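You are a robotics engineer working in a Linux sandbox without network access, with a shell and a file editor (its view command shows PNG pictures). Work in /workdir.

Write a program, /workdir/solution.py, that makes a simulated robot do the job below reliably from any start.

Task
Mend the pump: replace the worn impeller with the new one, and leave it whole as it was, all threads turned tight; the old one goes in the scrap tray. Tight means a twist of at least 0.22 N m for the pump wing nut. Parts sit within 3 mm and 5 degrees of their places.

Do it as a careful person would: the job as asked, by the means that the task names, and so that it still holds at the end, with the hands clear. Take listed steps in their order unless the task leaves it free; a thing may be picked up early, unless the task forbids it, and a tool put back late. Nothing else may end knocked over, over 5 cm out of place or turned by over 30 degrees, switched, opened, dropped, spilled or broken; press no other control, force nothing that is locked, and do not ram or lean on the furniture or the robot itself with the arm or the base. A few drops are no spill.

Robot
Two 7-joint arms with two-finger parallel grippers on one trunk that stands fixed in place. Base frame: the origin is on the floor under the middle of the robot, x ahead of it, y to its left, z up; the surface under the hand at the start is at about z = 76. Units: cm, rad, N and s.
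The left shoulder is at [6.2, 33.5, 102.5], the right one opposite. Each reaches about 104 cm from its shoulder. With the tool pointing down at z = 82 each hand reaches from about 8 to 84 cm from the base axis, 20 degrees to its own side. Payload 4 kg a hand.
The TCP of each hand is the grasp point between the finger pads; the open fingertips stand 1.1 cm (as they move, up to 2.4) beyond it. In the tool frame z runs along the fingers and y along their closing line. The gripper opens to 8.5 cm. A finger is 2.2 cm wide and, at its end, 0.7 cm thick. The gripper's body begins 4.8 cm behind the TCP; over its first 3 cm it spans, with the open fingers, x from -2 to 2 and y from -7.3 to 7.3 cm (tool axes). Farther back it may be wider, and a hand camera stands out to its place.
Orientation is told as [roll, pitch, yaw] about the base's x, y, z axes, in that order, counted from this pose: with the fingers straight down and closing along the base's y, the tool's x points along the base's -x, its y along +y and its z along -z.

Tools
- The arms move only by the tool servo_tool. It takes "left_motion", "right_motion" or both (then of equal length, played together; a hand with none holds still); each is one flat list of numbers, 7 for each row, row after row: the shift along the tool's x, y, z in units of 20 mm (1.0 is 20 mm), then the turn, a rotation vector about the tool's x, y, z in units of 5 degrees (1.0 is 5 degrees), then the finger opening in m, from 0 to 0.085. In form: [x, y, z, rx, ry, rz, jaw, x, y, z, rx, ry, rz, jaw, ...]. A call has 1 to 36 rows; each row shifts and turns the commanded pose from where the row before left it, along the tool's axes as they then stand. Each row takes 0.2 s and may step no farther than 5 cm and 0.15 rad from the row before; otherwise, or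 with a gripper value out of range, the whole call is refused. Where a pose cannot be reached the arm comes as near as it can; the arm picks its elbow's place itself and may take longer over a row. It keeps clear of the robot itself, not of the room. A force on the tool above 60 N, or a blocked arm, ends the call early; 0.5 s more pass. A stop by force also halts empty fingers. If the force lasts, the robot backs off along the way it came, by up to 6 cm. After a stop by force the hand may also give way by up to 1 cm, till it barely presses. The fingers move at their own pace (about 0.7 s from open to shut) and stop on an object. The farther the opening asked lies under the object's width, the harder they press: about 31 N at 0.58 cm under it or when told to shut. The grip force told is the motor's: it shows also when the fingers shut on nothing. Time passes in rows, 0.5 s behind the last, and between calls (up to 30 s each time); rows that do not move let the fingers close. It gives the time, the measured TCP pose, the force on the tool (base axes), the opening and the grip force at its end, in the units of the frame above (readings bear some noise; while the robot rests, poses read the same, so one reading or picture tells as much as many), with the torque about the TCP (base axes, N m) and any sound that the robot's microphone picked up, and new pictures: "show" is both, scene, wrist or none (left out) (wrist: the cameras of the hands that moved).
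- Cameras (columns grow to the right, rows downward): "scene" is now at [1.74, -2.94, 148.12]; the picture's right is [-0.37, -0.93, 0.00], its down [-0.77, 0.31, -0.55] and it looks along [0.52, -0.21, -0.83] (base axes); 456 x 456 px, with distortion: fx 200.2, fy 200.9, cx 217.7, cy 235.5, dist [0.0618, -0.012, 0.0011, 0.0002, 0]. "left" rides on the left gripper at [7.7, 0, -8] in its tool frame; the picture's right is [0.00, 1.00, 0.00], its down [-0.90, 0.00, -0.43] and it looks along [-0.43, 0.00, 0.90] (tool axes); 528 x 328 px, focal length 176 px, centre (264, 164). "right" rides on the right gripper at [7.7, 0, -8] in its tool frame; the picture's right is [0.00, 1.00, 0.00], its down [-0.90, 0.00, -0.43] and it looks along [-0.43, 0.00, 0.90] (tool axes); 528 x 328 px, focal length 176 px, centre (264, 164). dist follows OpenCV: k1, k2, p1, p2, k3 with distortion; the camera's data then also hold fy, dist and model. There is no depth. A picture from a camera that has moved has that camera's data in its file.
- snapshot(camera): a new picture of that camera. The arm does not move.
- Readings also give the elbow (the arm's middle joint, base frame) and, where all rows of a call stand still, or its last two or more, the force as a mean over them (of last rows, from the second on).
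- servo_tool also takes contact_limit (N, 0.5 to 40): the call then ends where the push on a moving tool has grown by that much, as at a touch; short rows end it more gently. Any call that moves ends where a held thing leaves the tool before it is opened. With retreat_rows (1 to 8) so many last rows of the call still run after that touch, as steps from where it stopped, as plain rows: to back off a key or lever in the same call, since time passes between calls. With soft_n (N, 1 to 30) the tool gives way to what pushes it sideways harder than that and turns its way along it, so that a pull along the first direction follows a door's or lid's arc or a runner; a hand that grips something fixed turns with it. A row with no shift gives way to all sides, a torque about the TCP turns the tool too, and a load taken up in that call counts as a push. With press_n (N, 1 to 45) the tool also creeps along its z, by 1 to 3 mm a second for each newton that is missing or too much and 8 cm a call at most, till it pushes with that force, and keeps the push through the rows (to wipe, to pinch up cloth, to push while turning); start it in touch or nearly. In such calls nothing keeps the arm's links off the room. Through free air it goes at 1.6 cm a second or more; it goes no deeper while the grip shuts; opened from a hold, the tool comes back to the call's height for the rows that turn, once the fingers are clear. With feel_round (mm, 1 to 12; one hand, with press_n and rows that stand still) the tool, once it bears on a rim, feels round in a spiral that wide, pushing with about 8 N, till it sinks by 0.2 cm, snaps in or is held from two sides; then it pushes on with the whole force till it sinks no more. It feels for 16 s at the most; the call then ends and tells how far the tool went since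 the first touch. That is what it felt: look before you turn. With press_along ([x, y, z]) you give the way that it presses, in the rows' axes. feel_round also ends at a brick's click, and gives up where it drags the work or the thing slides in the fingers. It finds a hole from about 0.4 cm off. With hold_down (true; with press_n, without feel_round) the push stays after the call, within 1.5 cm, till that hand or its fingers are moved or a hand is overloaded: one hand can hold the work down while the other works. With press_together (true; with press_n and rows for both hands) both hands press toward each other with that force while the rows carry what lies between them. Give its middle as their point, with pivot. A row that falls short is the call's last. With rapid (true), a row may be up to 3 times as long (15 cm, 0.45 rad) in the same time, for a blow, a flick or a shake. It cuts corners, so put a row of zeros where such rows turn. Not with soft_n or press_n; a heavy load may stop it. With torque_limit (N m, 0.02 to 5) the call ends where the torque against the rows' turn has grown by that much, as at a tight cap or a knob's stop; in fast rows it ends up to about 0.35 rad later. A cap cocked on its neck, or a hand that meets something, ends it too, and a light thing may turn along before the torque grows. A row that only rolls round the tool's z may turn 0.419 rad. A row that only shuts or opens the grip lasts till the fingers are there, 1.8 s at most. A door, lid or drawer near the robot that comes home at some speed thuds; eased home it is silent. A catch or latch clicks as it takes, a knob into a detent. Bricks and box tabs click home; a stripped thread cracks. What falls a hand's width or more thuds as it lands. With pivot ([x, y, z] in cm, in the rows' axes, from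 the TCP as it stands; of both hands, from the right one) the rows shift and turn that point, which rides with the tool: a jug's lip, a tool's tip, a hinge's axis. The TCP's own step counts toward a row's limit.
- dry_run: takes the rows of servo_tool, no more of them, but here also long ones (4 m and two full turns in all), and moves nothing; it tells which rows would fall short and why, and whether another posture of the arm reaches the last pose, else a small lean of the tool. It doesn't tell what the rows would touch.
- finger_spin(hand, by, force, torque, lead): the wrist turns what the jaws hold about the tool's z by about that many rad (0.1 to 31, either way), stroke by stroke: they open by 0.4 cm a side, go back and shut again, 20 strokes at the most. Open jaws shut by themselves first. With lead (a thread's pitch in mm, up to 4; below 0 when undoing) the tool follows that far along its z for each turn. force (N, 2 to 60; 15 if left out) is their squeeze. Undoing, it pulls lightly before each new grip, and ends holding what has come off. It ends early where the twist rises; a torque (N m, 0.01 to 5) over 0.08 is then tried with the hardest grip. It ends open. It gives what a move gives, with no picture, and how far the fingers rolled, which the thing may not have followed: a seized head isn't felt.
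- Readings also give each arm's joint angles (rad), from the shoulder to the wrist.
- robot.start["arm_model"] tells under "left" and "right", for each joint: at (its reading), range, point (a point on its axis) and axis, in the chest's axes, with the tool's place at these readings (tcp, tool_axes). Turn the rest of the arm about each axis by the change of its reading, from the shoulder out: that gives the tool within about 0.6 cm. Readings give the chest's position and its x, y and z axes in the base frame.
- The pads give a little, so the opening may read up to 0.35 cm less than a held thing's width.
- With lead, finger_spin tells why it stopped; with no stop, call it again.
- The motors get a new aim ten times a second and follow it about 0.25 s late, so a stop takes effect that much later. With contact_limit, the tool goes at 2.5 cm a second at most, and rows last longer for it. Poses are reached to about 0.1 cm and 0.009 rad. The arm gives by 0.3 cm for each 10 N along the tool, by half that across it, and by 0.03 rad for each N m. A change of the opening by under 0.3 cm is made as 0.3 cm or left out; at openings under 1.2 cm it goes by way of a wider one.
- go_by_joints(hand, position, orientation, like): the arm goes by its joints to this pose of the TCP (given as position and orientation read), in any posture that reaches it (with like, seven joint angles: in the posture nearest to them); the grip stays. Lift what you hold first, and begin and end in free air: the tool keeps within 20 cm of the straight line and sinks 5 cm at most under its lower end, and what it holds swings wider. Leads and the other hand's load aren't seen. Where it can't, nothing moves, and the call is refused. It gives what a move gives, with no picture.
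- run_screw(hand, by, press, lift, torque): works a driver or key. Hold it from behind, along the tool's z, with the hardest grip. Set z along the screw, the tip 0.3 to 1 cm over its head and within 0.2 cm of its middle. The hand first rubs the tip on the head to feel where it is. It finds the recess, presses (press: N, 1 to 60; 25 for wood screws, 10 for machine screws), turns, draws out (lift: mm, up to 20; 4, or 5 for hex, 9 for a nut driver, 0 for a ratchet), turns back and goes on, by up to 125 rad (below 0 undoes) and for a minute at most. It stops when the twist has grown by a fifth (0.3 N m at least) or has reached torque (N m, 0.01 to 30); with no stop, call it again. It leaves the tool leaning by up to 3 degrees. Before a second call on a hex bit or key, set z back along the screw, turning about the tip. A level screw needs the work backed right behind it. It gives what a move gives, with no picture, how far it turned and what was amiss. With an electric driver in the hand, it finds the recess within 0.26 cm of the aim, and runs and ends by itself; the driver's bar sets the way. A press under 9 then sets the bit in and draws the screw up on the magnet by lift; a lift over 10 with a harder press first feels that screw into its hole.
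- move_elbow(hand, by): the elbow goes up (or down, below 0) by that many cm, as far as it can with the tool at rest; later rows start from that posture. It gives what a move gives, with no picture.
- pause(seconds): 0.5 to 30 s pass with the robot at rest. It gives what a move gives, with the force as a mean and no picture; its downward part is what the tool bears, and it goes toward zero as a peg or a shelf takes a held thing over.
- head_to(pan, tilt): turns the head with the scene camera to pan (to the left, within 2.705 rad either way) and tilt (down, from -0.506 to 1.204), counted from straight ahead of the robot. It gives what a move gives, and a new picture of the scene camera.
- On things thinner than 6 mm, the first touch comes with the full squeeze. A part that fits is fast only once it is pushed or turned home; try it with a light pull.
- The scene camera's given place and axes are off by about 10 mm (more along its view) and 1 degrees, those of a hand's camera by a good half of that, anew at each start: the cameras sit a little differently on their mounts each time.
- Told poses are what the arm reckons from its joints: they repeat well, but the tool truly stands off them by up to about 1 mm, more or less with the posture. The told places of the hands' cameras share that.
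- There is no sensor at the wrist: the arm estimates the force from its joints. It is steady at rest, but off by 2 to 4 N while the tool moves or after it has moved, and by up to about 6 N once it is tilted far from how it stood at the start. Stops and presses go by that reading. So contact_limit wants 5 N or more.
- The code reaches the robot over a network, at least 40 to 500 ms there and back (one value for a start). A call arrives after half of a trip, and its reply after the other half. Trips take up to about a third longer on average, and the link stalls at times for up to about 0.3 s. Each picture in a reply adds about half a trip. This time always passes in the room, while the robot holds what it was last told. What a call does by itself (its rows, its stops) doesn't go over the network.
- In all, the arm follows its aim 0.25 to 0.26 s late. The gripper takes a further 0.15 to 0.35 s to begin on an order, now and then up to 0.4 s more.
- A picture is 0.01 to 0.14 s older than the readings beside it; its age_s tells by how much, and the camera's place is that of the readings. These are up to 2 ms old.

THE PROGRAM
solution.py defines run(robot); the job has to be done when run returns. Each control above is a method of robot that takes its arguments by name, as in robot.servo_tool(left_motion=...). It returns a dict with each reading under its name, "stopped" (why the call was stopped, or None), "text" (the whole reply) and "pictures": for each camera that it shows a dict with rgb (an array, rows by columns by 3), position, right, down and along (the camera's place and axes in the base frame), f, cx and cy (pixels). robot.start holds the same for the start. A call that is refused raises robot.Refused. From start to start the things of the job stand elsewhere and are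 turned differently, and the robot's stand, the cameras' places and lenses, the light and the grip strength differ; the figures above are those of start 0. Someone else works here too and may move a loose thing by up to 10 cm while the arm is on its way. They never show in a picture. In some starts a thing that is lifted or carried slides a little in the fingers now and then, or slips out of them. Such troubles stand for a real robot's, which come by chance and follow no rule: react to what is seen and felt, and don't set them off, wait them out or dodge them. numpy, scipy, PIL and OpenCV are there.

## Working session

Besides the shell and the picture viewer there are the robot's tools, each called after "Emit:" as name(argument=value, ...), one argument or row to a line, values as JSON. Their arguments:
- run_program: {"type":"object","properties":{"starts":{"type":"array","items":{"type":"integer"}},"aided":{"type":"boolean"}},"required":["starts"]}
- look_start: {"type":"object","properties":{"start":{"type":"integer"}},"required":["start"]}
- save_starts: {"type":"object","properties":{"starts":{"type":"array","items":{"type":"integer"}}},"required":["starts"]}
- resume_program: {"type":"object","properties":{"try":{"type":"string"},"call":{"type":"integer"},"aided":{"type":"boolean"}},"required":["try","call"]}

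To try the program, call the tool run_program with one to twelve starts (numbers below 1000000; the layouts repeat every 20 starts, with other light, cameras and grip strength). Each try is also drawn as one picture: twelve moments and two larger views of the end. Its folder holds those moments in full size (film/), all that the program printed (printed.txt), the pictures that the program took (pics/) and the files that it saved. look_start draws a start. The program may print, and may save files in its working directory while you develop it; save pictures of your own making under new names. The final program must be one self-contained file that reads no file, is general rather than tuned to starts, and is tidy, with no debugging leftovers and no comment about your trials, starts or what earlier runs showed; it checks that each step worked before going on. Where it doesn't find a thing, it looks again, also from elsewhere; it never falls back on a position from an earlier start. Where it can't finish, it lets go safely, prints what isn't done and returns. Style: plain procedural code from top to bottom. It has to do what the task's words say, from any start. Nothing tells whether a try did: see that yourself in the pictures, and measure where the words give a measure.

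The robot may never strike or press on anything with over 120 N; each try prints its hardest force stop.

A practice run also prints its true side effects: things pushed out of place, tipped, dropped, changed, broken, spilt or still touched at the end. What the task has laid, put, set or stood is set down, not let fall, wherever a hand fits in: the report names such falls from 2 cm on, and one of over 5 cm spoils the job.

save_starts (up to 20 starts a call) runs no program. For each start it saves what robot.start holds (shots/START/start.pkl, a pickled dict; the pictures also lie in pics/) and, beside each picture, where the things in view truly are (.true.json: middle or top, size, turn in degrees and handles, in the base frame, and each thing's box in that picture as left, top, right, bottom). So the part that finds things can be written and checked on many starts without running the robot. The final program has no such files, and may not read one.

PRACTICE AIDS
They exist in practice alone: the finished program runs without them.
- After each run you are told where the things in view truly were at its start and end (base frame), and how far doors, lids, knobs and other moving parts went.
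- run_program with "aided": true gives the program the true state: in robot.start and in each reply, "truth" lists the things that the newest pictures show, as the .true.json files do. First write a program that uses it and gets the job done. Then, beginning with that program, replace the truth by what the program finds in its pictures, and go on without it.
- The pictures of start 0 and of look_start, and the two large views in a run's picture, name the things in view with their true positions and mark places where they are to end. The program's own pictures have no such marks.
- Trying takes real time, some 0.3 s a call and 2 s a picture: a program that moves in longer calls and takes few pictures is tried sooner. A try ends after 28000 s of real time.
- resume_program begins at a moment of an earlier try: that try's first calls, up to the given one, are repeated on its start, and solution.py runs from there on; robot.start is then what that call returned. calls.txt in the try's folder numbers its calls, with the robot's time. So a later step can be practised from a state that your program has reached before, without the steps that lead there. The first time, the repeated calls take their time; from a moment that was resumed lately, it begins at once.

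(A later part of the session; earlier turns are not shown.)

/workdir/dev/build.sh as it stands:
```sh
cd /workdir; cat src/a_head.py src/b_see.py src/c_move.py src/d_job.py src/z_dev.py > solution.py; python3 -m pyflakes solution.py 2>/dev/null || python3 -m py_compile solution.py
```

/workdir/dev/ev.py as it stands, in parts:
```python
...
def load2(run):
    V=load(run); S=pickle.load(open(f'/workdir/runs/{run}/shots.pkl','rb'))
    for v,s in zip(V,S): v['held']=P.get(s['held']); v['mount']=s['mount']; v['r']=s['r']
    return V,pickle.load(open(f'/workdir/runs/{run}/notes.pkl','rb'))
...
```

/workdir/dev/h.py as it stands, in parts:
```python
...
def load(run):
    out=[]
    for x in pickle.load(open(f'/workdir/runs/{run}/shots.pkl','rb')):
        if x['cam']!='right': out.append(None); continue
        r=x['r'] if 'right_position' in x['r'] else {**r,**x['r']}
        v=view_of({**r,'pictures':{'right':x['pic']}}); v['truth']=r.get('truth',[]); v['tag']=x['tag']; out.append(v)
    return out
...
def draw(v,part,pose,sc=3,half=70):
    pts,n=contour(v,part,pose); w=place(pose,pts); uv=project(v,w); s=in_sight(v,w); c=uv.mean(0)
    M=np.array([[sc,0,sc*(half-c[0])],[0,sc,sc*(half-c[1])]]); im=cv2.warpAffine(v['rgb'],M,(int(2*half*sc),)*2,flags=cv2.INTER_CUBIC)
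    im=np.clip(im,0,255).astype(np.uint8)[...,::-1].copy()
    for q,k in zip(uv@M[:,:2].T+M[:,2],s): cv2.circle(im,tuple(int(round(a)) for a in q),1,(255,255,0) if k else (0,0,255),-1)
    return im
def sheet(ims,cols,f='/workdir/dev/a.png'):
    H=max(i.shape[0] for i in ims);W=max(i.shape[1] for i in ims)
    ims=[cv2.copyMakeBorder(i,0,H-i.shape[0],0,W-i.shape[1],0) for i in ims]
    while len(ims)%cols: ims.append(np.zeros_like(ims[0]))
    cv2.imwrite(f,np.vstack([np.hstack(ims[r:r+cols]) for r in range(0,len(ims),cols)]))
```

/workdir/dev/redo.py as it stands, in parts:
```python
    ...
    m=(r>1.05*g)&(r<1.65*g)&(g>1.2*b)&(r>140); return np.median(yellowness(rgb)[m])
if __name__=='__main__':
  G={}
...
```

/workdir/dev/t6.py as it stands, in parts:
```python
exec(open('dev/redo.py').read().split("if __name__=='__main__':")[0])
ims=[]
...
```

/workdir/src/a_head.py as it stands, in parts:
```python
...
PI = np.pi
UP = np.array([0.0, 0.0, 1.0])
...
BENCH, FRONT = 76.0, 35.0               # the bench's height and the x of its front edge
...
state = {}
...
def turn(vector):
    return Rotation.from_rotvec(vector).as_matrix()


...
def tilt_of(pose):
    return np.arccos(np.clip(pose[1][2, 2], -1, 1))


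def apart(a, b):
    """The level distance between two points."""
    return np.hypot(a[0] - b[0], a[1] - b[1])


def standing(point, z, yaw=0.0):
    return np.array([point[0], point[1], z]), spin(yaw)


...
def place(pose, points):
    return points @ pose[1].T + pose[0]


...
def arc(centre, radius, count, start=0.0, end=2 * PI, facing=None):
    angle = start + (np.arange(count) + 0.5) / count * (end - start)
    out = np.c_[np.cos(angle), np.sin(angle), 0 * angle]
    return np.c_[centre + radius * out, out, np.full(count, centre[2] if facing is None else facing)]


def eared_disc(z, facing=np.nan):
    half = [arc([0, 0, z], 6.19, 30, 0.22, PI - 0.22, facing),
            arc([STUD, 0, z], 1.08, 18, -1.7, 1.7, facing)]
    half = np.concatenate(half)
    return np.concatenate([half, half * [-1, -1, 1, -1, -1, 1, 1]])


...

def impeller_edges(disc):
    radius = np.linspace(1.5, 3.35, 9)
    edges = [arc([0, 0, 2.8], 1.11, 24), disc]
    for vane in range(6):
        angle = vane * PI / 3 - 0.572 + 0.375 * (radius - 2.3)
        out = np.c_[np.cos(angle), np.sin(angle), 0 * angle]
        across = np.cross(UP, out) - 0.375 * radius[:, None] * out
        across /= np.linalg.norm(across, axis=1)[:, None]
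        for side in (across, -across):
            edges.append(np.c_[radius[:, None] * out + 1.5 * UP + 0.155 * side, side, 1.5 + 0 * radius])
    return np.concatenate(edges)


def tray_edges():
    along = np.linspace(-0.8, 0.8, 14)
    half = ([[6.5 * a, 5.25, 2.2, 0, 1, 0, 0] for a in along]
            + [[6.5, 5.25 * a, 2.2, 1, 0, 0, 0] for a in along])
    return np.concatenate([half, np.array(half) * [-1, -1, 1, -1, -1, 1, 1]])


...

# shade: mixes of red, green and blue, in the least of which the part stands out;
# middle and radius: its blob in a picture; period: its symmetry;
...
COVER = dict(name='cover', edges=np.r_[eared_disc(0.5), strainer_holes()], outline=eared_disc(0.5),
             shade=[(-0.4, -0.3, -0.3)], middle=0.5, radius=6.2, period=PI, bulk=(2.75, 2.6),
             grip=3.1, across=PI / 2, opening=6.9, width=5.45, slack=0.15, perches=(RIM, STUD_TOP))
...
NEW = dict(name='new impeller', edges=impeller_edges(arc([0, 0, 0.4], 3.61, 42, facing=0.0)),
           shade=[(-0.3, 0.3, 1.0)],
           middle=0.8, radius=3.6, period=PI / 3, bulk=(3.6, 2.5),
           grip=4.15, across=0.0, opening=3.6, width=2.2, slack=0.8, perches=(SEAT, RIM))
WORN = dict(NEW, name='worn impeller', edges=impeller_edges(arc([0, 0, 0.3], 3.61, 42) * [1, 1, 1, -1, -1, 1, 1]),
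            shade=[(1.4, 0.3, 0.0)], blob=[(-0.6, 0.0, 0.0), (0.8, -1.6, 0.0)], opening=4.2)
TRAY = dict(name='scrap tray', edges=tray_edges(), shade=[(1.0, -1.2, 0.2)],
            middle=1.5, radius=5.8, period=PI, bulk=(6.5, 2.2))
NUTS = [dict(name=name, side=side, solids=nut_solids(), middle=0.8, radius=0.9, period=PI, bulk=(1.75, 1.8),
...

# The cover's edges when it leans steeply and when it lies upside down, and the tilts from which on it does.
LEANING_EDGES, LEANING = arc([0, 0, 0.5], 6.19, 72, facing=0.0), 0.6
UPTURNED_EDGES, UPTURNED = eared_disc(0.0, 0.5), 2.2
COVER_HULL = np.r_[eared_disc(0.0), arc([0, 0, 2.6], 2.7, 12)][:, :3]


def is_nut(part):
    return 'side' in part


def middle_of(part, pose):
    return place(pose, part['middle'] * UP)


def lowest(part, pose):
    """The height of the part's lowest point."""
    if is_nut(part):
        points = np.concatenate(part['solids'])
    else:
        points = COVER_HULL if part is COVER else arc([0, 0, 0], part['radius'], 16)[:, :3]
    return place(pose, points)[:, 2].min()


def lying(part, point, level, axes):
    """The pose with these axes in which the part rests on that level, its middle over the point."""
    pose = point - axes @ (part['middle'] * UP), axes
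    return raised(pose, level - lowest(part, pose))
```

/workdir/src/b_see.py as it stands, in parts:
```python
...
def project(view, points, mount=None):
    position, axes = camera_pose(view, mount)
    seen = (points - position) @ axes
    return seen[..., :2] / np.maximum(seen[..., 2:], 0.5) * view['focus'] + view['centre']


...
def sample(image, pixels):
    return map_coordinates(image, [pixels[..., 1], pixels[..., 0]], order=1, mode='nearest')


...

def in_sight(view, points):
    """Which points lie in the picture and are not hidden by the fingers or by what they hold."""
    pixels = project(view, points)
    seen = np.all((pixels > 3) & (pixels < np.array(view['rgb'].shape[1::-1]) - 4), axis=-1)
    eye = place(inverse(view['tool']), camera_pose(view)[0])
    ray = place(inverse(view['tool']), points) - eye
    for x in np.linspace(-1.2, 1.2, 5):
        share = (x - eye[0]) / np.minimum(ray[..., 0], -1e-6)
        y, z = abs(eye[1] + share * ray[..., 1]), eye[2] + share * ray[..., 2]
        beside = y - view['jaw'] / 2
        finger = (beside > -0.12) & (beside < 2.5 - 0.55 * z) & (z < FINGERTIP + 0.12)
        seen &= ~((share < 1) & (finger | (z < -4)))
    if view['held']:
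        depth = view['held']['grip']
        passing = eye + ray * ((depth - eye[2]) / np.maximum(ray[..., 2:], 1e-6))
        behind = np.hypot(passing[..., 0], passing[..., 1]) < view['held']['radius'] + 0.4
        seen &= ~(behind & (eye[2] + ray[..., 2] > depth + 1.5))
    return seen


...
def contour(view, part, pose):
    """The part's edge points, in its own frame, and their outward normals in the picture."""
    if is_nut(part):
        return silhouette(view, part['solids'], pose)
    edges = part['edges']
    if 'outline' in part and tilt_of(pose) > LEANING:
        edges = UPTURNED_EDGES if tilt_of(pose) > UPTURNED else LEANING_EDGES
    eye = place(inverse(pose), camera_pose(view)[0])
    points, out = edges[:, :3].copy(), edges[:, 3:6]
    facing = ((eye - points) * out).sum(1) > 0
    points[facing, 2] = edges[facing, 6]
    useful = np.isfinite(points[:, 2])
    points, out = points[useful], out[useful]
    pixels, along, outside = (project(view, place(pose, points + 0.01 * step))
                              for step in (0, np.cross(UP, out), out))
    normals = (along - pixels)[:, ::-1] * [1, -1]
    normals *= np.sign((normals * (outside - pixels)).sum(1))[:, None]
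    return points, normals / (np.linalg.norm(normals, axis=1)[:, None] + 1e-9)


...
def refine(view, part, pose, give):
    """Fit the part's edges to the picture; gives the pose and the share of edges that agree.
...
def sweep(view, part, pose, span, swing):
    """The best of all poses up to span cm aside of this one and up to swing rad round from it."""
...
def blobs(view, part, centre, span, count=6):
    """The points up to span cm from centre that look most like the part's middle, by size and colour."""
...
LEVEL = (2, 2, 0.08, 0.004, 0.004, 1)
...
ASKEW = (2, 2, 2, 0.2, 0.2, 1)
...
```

```bash
cd /workdir; cat dev/x4.py; cat dev/x.sh; cat dev/h.py
```

```text
def trial():
    r = state['reading']; state.update(jaw=r['right_width'])
    for p in PARTS: state['at'][p['name']] = standing([53, 60], BENCH)
    state['at'][COVER['name']] = standing(tool()[0], tool()[0][2])
    go(raised(tool(), 8), jaw=8.5); ease_arm(state['pump'][0] + [-5, -5, 28])
    keep = state['at'][COVER['name']]
    if SPECIAL:
        global find
        f = find; find = lambda part, *a: standing(SPECIAL[part['name']], BENCH)
    survey()
    if SPECIAL: find = f
    state['at'][COVER['name']] = keep
    for n, xy in zip(NUTS, NUTS_AT): state['at'][n['name']] = standing(xy, BENCH)
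    until_done(lambda: (park(COVER, fetch(COVER)), True)[1])
    free_hand(); print(locate(COVER)[0], truth('cover'))
# usage: bash dev/x.sh dev/xN.py RUN  -> solution.py = program + experiment (defines trial()); state is taken from RUN's shots
cd /workdir; bash dev/build.sh
python3 - "$1" "$2" <<'P'
import sys,pickle
S=pickle.load(open(f'/workdir/runs/{sys.argv[2]}/shots.pkl','rb'))
py=round([n for n in pickle.load(open(f'/workdir/runs/{sys.argv[2]}/notes.pkl','rb')) if n['tag']=='cal'][-1]['pose'][0][1]*2)/2
open('/workdir/solution.py','a').write(f'''
def _run(robot):
    state.update(robot=robot, reading=robot.start, jaw=0, held=None, calibrated=True, at={{}}, tried=[], wood=43.0, strokes={{n['name']: 0 for n in NUTS}},
                 mount=np.array({[float(a) for a in S[-1]['mount']]}), pump=standing([53, {py}], BENCH, -PI/2))
    trial()
def truth(name):
    return [(t['centre'], t['yaw'], t['tilt']) for t in state['reading'].get('truth', []) if name in t['name'] and 'centre' in t]
'''+open(sys.argv[1]).read())
P
# offline harness
import pickle,time,sys
src=''.join(open('/workdir/src/'+f).read() for f in ('a_head.py','b_see.py'))
exec(src)
np.set_printoptions(precision=2,suppress=True,linewidth=170)
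def load(run):
    out=[]
    for x in pickle.load(open(f'/workdir/runs/{run}/shots.pkl','rb')):
        if x['cam']!='right': out.append(None); continue
        r=x['r'] if 'right_position' in x['r'] else {**r,**x['r']}
        v=view_of({**r,'pictures':{'right':x['pic']}}); v['truth']=r.get('truth',[]); v['tag']=x['tag']; out.append(v)
    return out
def true(v,name,near=None):
    ts=[t for t in v['truth'] if name in t['name'] and 'centre' in t]
    if not ts: return None
    t=min(ts,key=lambda t:np.linalg.norm(t['centre']-(v['tool'][0] if near is None else near)))
    c=np.array(t['centre'][:2]); y=np.radians(t['yaw'])
    if name=='sump': return standing(c-spin(y)[:2,1]*1.3,89.5,y)
    return standing(c,t['foot_top_z'][0],y)
def err(p,t,part): return np.r_[p[0]-t[0],np.degrees(wrap(yaw_of(p)-yaw_of(t),part['period'])),np.degrees(tilt_of(p))]
def draw(v,part,pose,sc=3,half=70):
    pts,n=contour(v,part,pose); w=place(pose,pts); uv=project(v,w); s=in_sight(v,w); c=uv.mean(0)
    M=np.array([[sc,0,sc*(half-c[0])],[0,sc,sc*(half-c[1])]]); im=cv2.warpAffine(v['rgb'],M,(int(2*half*sc),)*2,flags=cv2.INTER_CUBIC)
    im=np.clip(im,0,255).astype(np.uint8)[...,::-1].copy()
    for q,k in zip(uv@M[:,:2].T+M[:,2],s): cv2.circle(im,tuple(int(round(a)) for a in q),1,(255,255,0) if k else (0,0,255),-1)
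    return im
def sheet(ims,cols,f='/workdir/dev/a.png'):
    H=max(i.shape[0] for i in ims);W=max(i.shape[1] for i in ims)
    ims=[cv2.copyMakeBorder(i,0,H-i.shape[0],0,W-i.shape[1],0) for i in ims]
    while len(ims)%cols: ims.append(np.zeros_like(ims[0]))
    cv2.imwrite(f,np.vstack([np.hstack(ims[r:r+cols]) for r in range(0,len(ims),cols)]))
```

```bash
cd /workdir
mkdir -p dev/old029; cp src/* dev/old029/
cat > dev/t7.py <<'EOF'
exec(open('dev/redo.py').read().split("if __name__=='__main__':")[0])
G={}
for d in sorted(glob.glob('runs/02[249]_*')+glob.glob('runs/018_*')):
    V,N=load2(d.split('/')[-1])
    for v in V[2:]:
        state['mount']=v['mount']
        for name in ('new','worn','cover'):
            for t in v['truth']:
                if name in t['name'] and 'centre' in t and t['centre'][2]>70:
                    c=np.array(t['centre']); up=t['tilt']<90
                    pts=c+np.r_[arc([0,0,-0.6 if up else 1.2],1.8,12),arc([0,0,-0.6 if up else 1.2],2.7,18)][:,:3]
                    if not in_sight(v,pts).all() or np.linalg.norm(v['tool'][0]-c)>40: continue
                    # not hidden by the pump
                    pump=[x for x in v['truth'] if 'sump' in x['name'] and 'centre' in x]
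                    px=project(v,pts)
                    rgb=np.median([sample(v['rgb'][...,k],px) for k in range(3)],axis=1)
                    G.setdefault((name,up),[]).append(np.r_[rgb,c,int(d.split('start')[1]),int(d[5:8])])
pickle.dump(G,open('dev/col.pkl','wb'))
import matplotlib; matplotlib.use('Agg'); import matplotlib.pyplot as plt
f,ax=plt.subplots(1,2,figsize=(13,6))
for k,l in G.items():
    a=np.array(l); print(k,len(a))
    ax[0].plot(a[:,0]/a[:,1],a[:,1],'.' if k[1] else 'x',label=str(k),ms=4); ax[1].plot(a[:,0]/a[:,1],a[:,2]/a[:,1],'.' if k[1] else 'x',ms=4)
ax[0].legend(); ax[0].set_xlabel('R/G'); ax[0].set_ylabel('G'); ax[1].set_ylabel('B/G'); plt.tight_layout(); plt.savefig('dev/a.png',dpi=75)
EOF
python3 dev/t7.py
```

```text
Traceback (most recent call last):
  File "/workdir/dev/t7.py", line 19, in <module>
    import matplotlib; matplotlib.use('Agg'); import matplotlib.pyplot as plt
    ^^^^^^^^^^^^^^^^^
ModuleNotFoundError: No module named 'matplotlib'
```

View /workdir/dev/a.png

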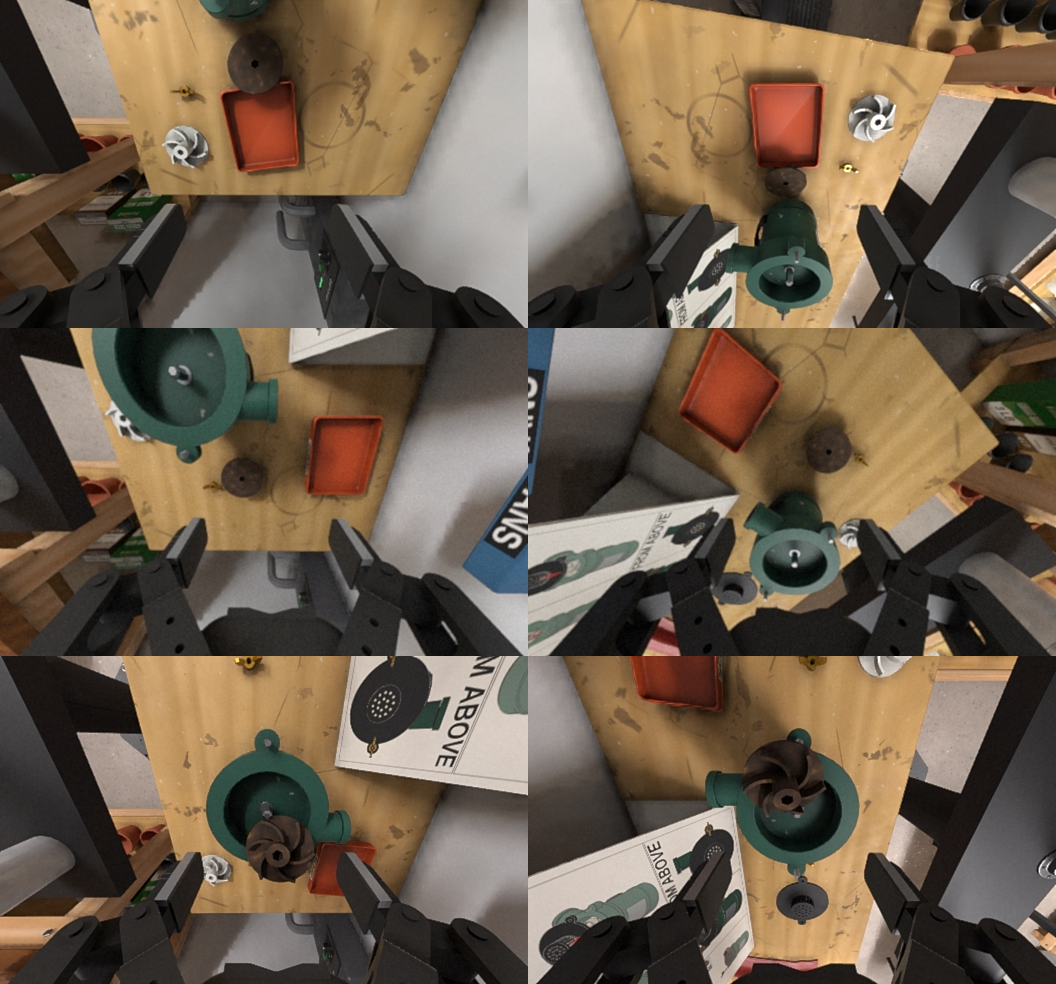

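```bash
cd /workdir; cat > dev/t7b.py <<'EOF'
import pickle,numpy as np
np.set_printoptions(precision=2,suppress=True,linewidth=170)
G=pickle.load(open('dev/col.pkl','rb'))
for k,l in G.items():
    a=np.array(l)
    for where,m in (('bench',a[:,5]<80),('high',a[:,5]>=80)):
        b=a[m]
        if len(b)<3: continue
        q=[2,10,25,50,75,90,98]
        print(k,where,len(b),'G',np.percentile(b[:,1],q).round(),'R/G',np.percentile(b[:,0]/b[:,1],q),'B/G',np.percentile(b[:,2]/b[:,1],q))
EOF
python3 dev/t7b.py
```

```text
('worn', True) bench 478 G [14. 20. 27. 32. 39. 43. 52.] R/G [1.05 1.23 1.28 1.31 1.37 1.43 1.5 ] B/G [0.65 0.69 0.72 0.77 0.83 0.86 0.93]
('worn', True) high 695 G [20. 30. 40. 46. 53. 59. 70.] R/G [0.92 0.95 0.98 1.01 1.06 1.27 1.38] B/G [0.71 0.78 0.93 0.99 1.03 1.04 1.06]
('cover', True) bench 293 G [35. 41. 47. 53. 62. 72. 80.] R/G [0.92 0.95 0.98 1.01 1.03 1.07 1.11] B/G [0.87 0.9  0.94 0.99 1.02 1.04 1.06]
('cover', True) high 1132 G [27. 36. 42. 48. 55. 62. 74.] R/G [0.92 0.94 0.97 1.01 1.03 1.06 1.09] B/G [0.89 0.93 0.96 1.01 1.04 1.05 1.06]
('new', True) bench 795 G [ 36.  69. 104. 131. 150. 164. 182.] R/G [0.69 0.95 0.99 1.02 1.04 1.07 1.09] B/G [0.79 0.88 0.91 0.95 0.97 0.98 1.04]
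('new', True) high 534 G [ 29.  37.  42.  49.  64. 103. 127.] R/G [0.92 0.96 0.98 1.01 1.03 1.08 1.09] B/G [0.84 0.88 0.93 0.98 1.04 1.05 1.06]
('worn', False) bench 37 G [32. 33. 41. 45. 50. 53. 73.] R/G [0.7  1.17 1.26 1.28 1.31 1.32 1.36] B/G [0.75 0.76 0.78 0.79 0.81 0.83 0.87]
('new', False) bench 9 G [ 47.  65.  99. 233. 245. 247. 252.] R/G [0.56 0.59 0.59 1.01 1.01 1.01 1.02] B/G [0.83 0.85 0.86 0.97 0.97 0.97 0.97]
('cover', False) bench 45 G [46. 47. 49. 61. 66. 89. 95.] R/G [1.05 1.07 1.07 1.08 1.08 1.09 1.09] B/G [0.91 0.91 0.92 0.92 0.92 0.93 0.93]
```

```bash
cd /workdir; python3 - <<'EOF'
import re
def sub(f,a,b,n=1):
    s=open(f).read(); assert s.count(a)>=1,(f,a); open(f,'w').write(s.replace(a,b) if n==0 else s.replace(a,b,n))
f='src/a_head.py'
sub(f,'''def impeller_edges(disc):
    radius = np.linspace(1.5, 3.35, 9)
    edges = [arc([0, 0, 2.8], 1.11, 24), disc]
''','''def inward(edges):
    return edges * [1, 1, 1, -1, -1, 1, 1]


def impeller_underside(disc):
    return np.r_[disc, inward(arc([0, 0, 0], 0.45, 10))]


def impeller_edges(disc):
    radius = np.linspace(1.5, 3.35, 9)
    edges = [arc([0, 0, 2.8], 1.11, 24), disc]
''')
sub(f,'''# shade: mixes of red''','''# edges, underside: its edge points when it is seen from above and from below; hull: what it can rest on;
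# shade: mixes of red''')
sub(f,'''             shade=[(-0.4, -0.3, -0.3)], middle''','''             underside=eared_disc(0.0, 0.5), hull=np.r_[eared_disc(0.0), arc([0, 0, 2.6], 2.7, 12)][:, :3],
             shade=[(-0.4, -0.3, -0.3)], middle''')
sub(f,'''           shade=[(-0.3, 0.3, 1.0)],
           middle=0.8,''','''           underside=impeller_underside(arc([0, 0, 0], 3.61, 42, facing=0.4)),
           hull=np.r_[arc([0, 0, 0], 3.6, 24), arc([0, 0, 1.5], 3.4, 24), arc([0, 0, 2.8], 1.1, 12)][:, :3],
           shade=[(-0.3, 0.3, 1.0)], middle=0.8,''')
sub(f,'''impeller_edges(arc([0, 0, 0.3], 3.61, 42) * [1, 1, 1, -1, -1, 1, 1]),
''','''impeller_edges(inward(arc([0, 0, 0.3], 3.61, 42))),
            underside=impeller_underside(inward(arc([0, 0, 0.2], 3.61, 42))),
''')
sub(f,'''TRAY = dict(name='scrap tray', edges=tray_edges(), shade=[(1.0, -1.2, 0.2)],
''','''TRAY = dict(name='scrap tray', edges=tray_edges(), shade=[(1.0, -1.2, 0.2)],
''')
sub(f,'''# The cover's edges when it leans steeply and when it lies upside down, and the tilts from which on it does.
LEANING_EDGES, LEANING = arc([0, 0, 0.5], 6.19, 72, facing=0.0), 0.6
UPTURNED_EDGES, UPTURNED = eared_disc(0.0, 0.5), 2.2
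COVER_HULL = np.r_[eared_disc(0.0), arc([0, 0, 2.6], 2.7, 12)][:, :3]
''','''# The tilts from which on a part leans steeply and lies upside down, and a leaning cover's edges.
LEANING, UPTURNED = 0.6, 2.2
LEANING_EDGES = arc([0, 0, 0.5], 6.19, 72, facing=0.0)
''')
sub(f,'''    if is_nut(part):
        points = np.concatenate(part['solids'])
    else:
        points = COVER_HULL if part is COVER else arc([0, 0, 0], part['radius'], 16)[:, :3]
    return''','''    points = np.concatenate(part['solids']) if is_nut(part) else part.get('hull', np.zeros((1, 3)))
    return''')
sub(f,'''def middle_of(part''','''def is_impeller(part):
    return 'impeller' in part['name']


def middle_of(part''')
f='src/b_see.py'
sub(f,'''    if 'outline' in part and tilt_of(pose) > LEANING:
        edges = UPTURNED_EDGES if tilt_of(pose) > UPTURNED else LEANING_EDGES
''','''    if tilt_of(pose) > UPTURNED:
        edges = part['underside']
    elif tilt_of(pose) > LEANING and 'outline' in part:
        edges = LEANING_EDGES
''')
sub(f,'''def in_sight(view''','''def which_impeller(view, pose):
    """The impeller whose colour the picture has at the pose: the light new one, the rusty one, or None."""
    pixels = project(view, place(pose, np.r_[arc([0, 0, 0.8], 1.7, 12), arc([0, 0, 0.8], 2.5, 18)][:, :3]))
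    red, green = (np.median(sample(view['rgb'][..., k], pixels)) for k in (0, 1))
    if red > 1.14 * green:
        return WORN if green < 90 and red < 1.8 * green else None
    return NEW if green > 65 else None


def in_sight(view''')
EOF
cat > dev/t8.py <<'EOF'
exec(open('dev/redo.py').read().split("if __name__=='__main__':")[0])
G={}
for d in sorted(glob.glob('runs/02[249]_*')+glob.glob('runs/01[78]_*')):
    try: V,N=load2(d.split('/')[-1])
    except Exception as e: continue
    for n in N:
        if 'impeller' not in n['part'] or n['quality']<0.3 or n['tag']!='spot' and n['tag']!='sits': continue
        v=V[n['shot']]; state['mount']=n['mount']; pose=n['pose']
        ts=[t for t in v['truth'] if 'impeller' in t['name'] and 'centre' in t and apart(t['centre'],pose[0])<1.5]
        who=ts[0]['name'][:8] if ts else 'none'
        pixels = project(v, place(pose, np.r_[arc([0, 0, 0.8], 1.7, 12), arc([0, 0, 0.8], 2.5, 18)][:, :3]))
        r,g=(np.median(sample(v['rgb'][..., k], pixels)) for k in (0, 1))
        G.setdefault((who,pose[0][2]>80),[]).append((g,r/g))
q=[0,2,10,50,90,98,100]
for k,l in sorted(G.items()):
    a=np.array(l); print(k,len(a),'G',np.percentile(a[:,0],q).round(),'R/G',np.percentile(a[:,1],q))
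ims=[]
for run,k,part in (('029_start1',26,WORN),('029_start1',29,WORN),('029_start11',25,WORN),('029_start11',28,WORN),('029_start11',29,WORN),('029_start1',64,NEW),('029_start1',65,NEW),('029_start1',67,NEW)):
    V,N=load2(run); v=V[k]; state.update(mount=N[-1]['mount'],calibrated=True)
    t=[t for t in v['truth'] if part['name'].split()[0] in t['name'] and 'centre' in t]
    if not t: print(run,k,'no truth'); continue
    t=t[0]; g=lying(part,np.array(t['centre']),BENCH,turn([PI,0,0]))
    for give in (LEVEL,ASKEW):
        pose,qq=refine(v,part,sweep(v,part,g,1.5,0.1),give); print(run,k,np.array(t['centre']),t['tilt'],pose[0],np.degrees(tilt_of(pose)).round(),round(qq,2),(which_impeller(v,pose) or {}).get('name'))
    ims.append(draw(v,part,pose,3,40))
sheet(ims,4)
EOF
python3 dev/t8.py
```

```text
('new impe', np.False_) 203 G [ 70.  76.  94. 138. 168. 184. 210.] R/G [0.93 0.94 0.98 1.02 1.06 1.07 1.11]
('new impe', np.True_) 38 G [ 76.  77.  80.  95. 123. 128. 131.] R/G [0.94 0.95 0.97 1.02 1.07 1.09 1.09]
('none', np.False_) 7 G [23. 23. 25. 30. 35. 37. 37.] R/G [1.36 1.36 1.36 1.4  1.46 1.46 1.46]
('none', np.True_) 1 G [20. 20. 20. 20. 20. 20. 20.] R/G [1.42 1.42 1.42 1.42 1.42 1.42 1.42]
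('worn imp', np.False_) 65 G [12. 15. 18. 31. 40. 47. 49.] R/G [1.21 1.21 1.22 1.3  1.42 1.5  1.58]
('worn imp', np.True_) 89 G [15. 18. 20. 28. 39. 47. 50.] R/G [1.13 1.17 1.21 1.3  1.45 1.52 1.58]
029_start1 26 [ 55.2 -28.   77.7] 163 [ 55.16 -27.93  78.8 ] 180.0 0.63 worn impeller
029_start1 26 [ 55.2 -28.   77.7] 163 [ 55.11 -27.8   79.03] 169.0 0.79 worn impeller
029_start1 29 [ 55.2 -28.   77.7] 163 [ 55.2  -27.63  78.8 ] 180.0 0.56 worn impeller
029_start1 29 [ 55.2 -28.   77.7] 163 [ 55.2  -27.7   78.98] 170.0 0.71 worn impeller
029_start11 25 [ 56.7 -31.2  77.4] 180 [ 56.76 -31.15  78.8 ] 180.0 0.9 worn impeller
029_start11 25 [ 56.7 -31.2  77.4] 180 [ 56.83 -31.09  78.88] 178.0 0.92 worn impeller
029_start11 28 [ 56.7 -31.2  77.4] 180 [ 56.66 -31.15  78.8 ] 180.0 0.75 worn impeller
029_start11 28 [ 56.7 -31.2  77.4] 180 [ 56.79 -31.26  78.92] 176.0 0.81 worn impeller
029_start11 29 [ 56.7 -31.2  77.4] 180 [ 56.76 -31.15  78.8 ] 180.0 0.81 worn impeller
029_start11 29 [ 56.7 -31.2  77.4] 180 [ 56.86 -31.08  78.88] 175.0 0.77 worn impeller
029_start1 64 [ 47.6 -25.7  77.4] 180 [ 47.75 -25.77  78.8 ] 180.0 1.0 new impeller
029_start1 64 [ 47.6 -25.7  77.4] 180 [ 47.77 -25.76  78.98] 179.0 1.0 new impeller
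029_start1 65 [ 47.6 -25.7  77.4] 180 [ 47.57 -25.92  78.8 ] 180.0 0.52 new impeller
029_start1 65 [ 47.6 -25.7  77.4] 180 [ 47.47 -26.08  78.73] 173.0 0.62 new impeller
029_start1 67 [ 47.6 -25.7  77.4] 180 [ 47.65 -25.86  78.8 ] 180.0 0.9 new impeller
029_start1 67 [ 47.6 -25.7  77.4] 180 [ 47.64 -25.87  78.9 ] 177.0 0.92 new impeller
```

View /workdir/dev/a.png

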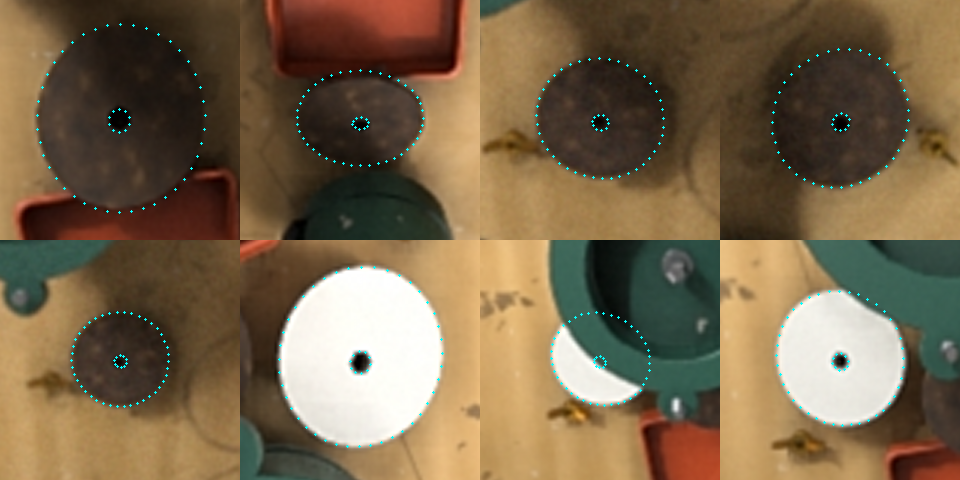

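```bash
cd /workdir; cat > dev/ed.py <<'EOF'
def sub(f,a,b,n=1):
    f='/workdir/src/'+f; s=open(f).read(); assert s.count(a)>=1,(f,a); assert n==0 or s.count(a)==1,('many',a); open(f,'w').write(s.replace(a,b))
def between(f,a,b,new):
    f='/workdir/src/'+f; s=open(f).read(); i=s.index(a); j=s.index(b,i+1); open(f,'w').write(s[:i]+new+s[j:])
EOF
python3 - <<'EOF'
exec(open('/workdir/dev/ed.py').read())
between('b_see.py','def which_impeller','def in_sight','''def has_colour(view, impeller, pose):
    """Whether the picture is light grey at the pose, like the new impeller, or dark brown, like the worn one."""
    pixels = project(view, place(pose, np.r_[arc([0, 0, 0.8], 1.7, 12), arc([0, 0, 0.8], 2.5, 18)][:, :3]))
    red, green = (np.median(sample(view['rgb'][..., k], pixels)) + 0.1 for k in (0, 1))
    if impeller is NEW:
        return 0.85 < red / green < 1.22 and green > 50
    return 1.06 < red / green < 2 and green < 250 * (red / green - 0.85)


''')
EOF
cat > dev/t9.py <<'EOF'
exec(open('dev/redo.py').read().split("if __name__=='__main__':")[0])
ims=[]
V,N=load2('029_start8'); state.update(mount=N[-1]['mount'],calibrated=True,pump=standing([53,-17.5],BENCH,-PI/2))
for k in (26,27):
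    v=V[k]; part=WORN
    t=[t for t in v['truth'] if 'worn' in t['name'] and 'centre' in t][0]; print(t)
    for h in part['perches']:
        bl=blobs(v,part,np.array([53,-17.5,BENCH+h+0.8]),12); print(h,np.array(bl))
    for b in bl[:1]:
      for tv in [(0,0,0)]+[0.35*np.array([np.cos(a),np.sin(a),0]) for a in np.arange(6)*PI/3]:
        g=(b-turn(tv)@(0.8*UP)+[0,0,0.8*np.any(tv)],turn(tv)); t0=time.time()
        pose,qq=refine(v,part,sweep(v,part,g,1.84,PI/6),ASKEW); print(k,np.array(tv),pose[0],pose[1][:,2],np.degrees(tilt_of(pose)).round(),round(qq,2),round(time.time()-t0,2))
        ims.append(draw(v,part,pose,1.6,45))
sheet(ims,7)
EOF
python3 dev/t9.py
```

```text
{'name': 'worn impeller', 'centre': [54.1, -20.7, 91.1], 'size': [7.2, 7.2, 2.8], 'yaw': -50.0, 'tilt': 23, 'foot_top_z': [88.1, 94.2]}
11.3 [[ 54.8 -23.7  88.1]
 [ 51.3 -17.2  88.1]]
13.5 [[ 54.8 -21.2  90.3]
 [ 52.3 -16.2  90.3]
 [ 60.3  -8.2  90.3]]
26 [0 0 0] [ 54.03 -20.41  89.88] [0.   0.06 1.  ] 4.0 0.39 0.18
26 [0.35 0.   0.  ] [ 54.4  -23.    90.08] [ 0.06 -0.31  0.95] 18.0 0.32 0.19
26 [0.18 0.3  0.  ] [ 53.27 -19.43  90.75] [ 0.27 -0.11  0.96] 17.0 0.34 0.19
26 [-0.17  0.3   0.  ] [ 53.83 -21.96  88.49] [0.11 0.19 0.98] 13.0 0.48 0.19
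26 [-0.35  0.    0.  ] [ 54.25 -21.16  89.95] [-0.13  0.36  0.92] 22.0 0.67 0.19
26 [-0.18 -0.3   0.  ] [ 54.8  -20.53  90.17] [-0.37  0.15  0.92] 23.0 0.47 0.19
26 [ 0.18 -0.3   0.  ] [ 53.59 -22.41  90.38] [-0.26 -0.26  0.93] 22.0 0.24 0.2
{'name': 'worn impeller', 'centre': [54.1, -20.7, 91.1], 'size': [7.2, 7.2, 2.8], 'yaw': -50.0, 'tilt': 23, 'foot_top_z': [88.1, 94.2]}
11.3 [[ 54.8 -20.7  88.1]
 [ 60.3 -26.7  88.1]
 [ 61.8 -12.2  88.1]
 [ 51.3 -16.2  88.1]
 [ 53.3  -5.7  88.1]
 [ 41.3 -19.2  88.1]]
13.5 [[ 52.8  -5.7  90.3]
 [ 54.8 -21.7  90.3]
 [ 59.8 -27.2  90.3]
 [ 52.3 -17.2  90.3]
 [ 60.8 -13.2  90.3]]
27 [0 0 0] [51.03 -4.58 89.28] [-0.04 -0.04  1.  ] 3.0 0.33 0.13
27 [0.35 0.   0.  ] [51.31 -4.13 89.84] [-0.07 -0.36  0.93] 21.0 0.31 0.13
27 [0.18 0.3  0.  ] [51.86 -6.38 90.99] [ 0.19 -0.14  0.97] 14.0 0.38 0.13
27 [-0.17  0.3   0.  ] [51.94 -7.12 91.46] [0.28 0.07 0.96] 16.0 0.24 0.13
27 [-0.35  0.    0.  ] [51.4  -5.33 90.05] [-0.08  0.24  0.97] 15.0 0.28 0.13
27 [-0.18 -0.3   0.  ] [51.69 -4.03 88.7 ] [-0.27  0.04  0.96] 16.0 0.24 0.13
27 [ 0.18 -0.3   0.  ] [54.08 -3.36 89.44] [-0.36 -0.    0.93] 21.0 0.39 0.13
```

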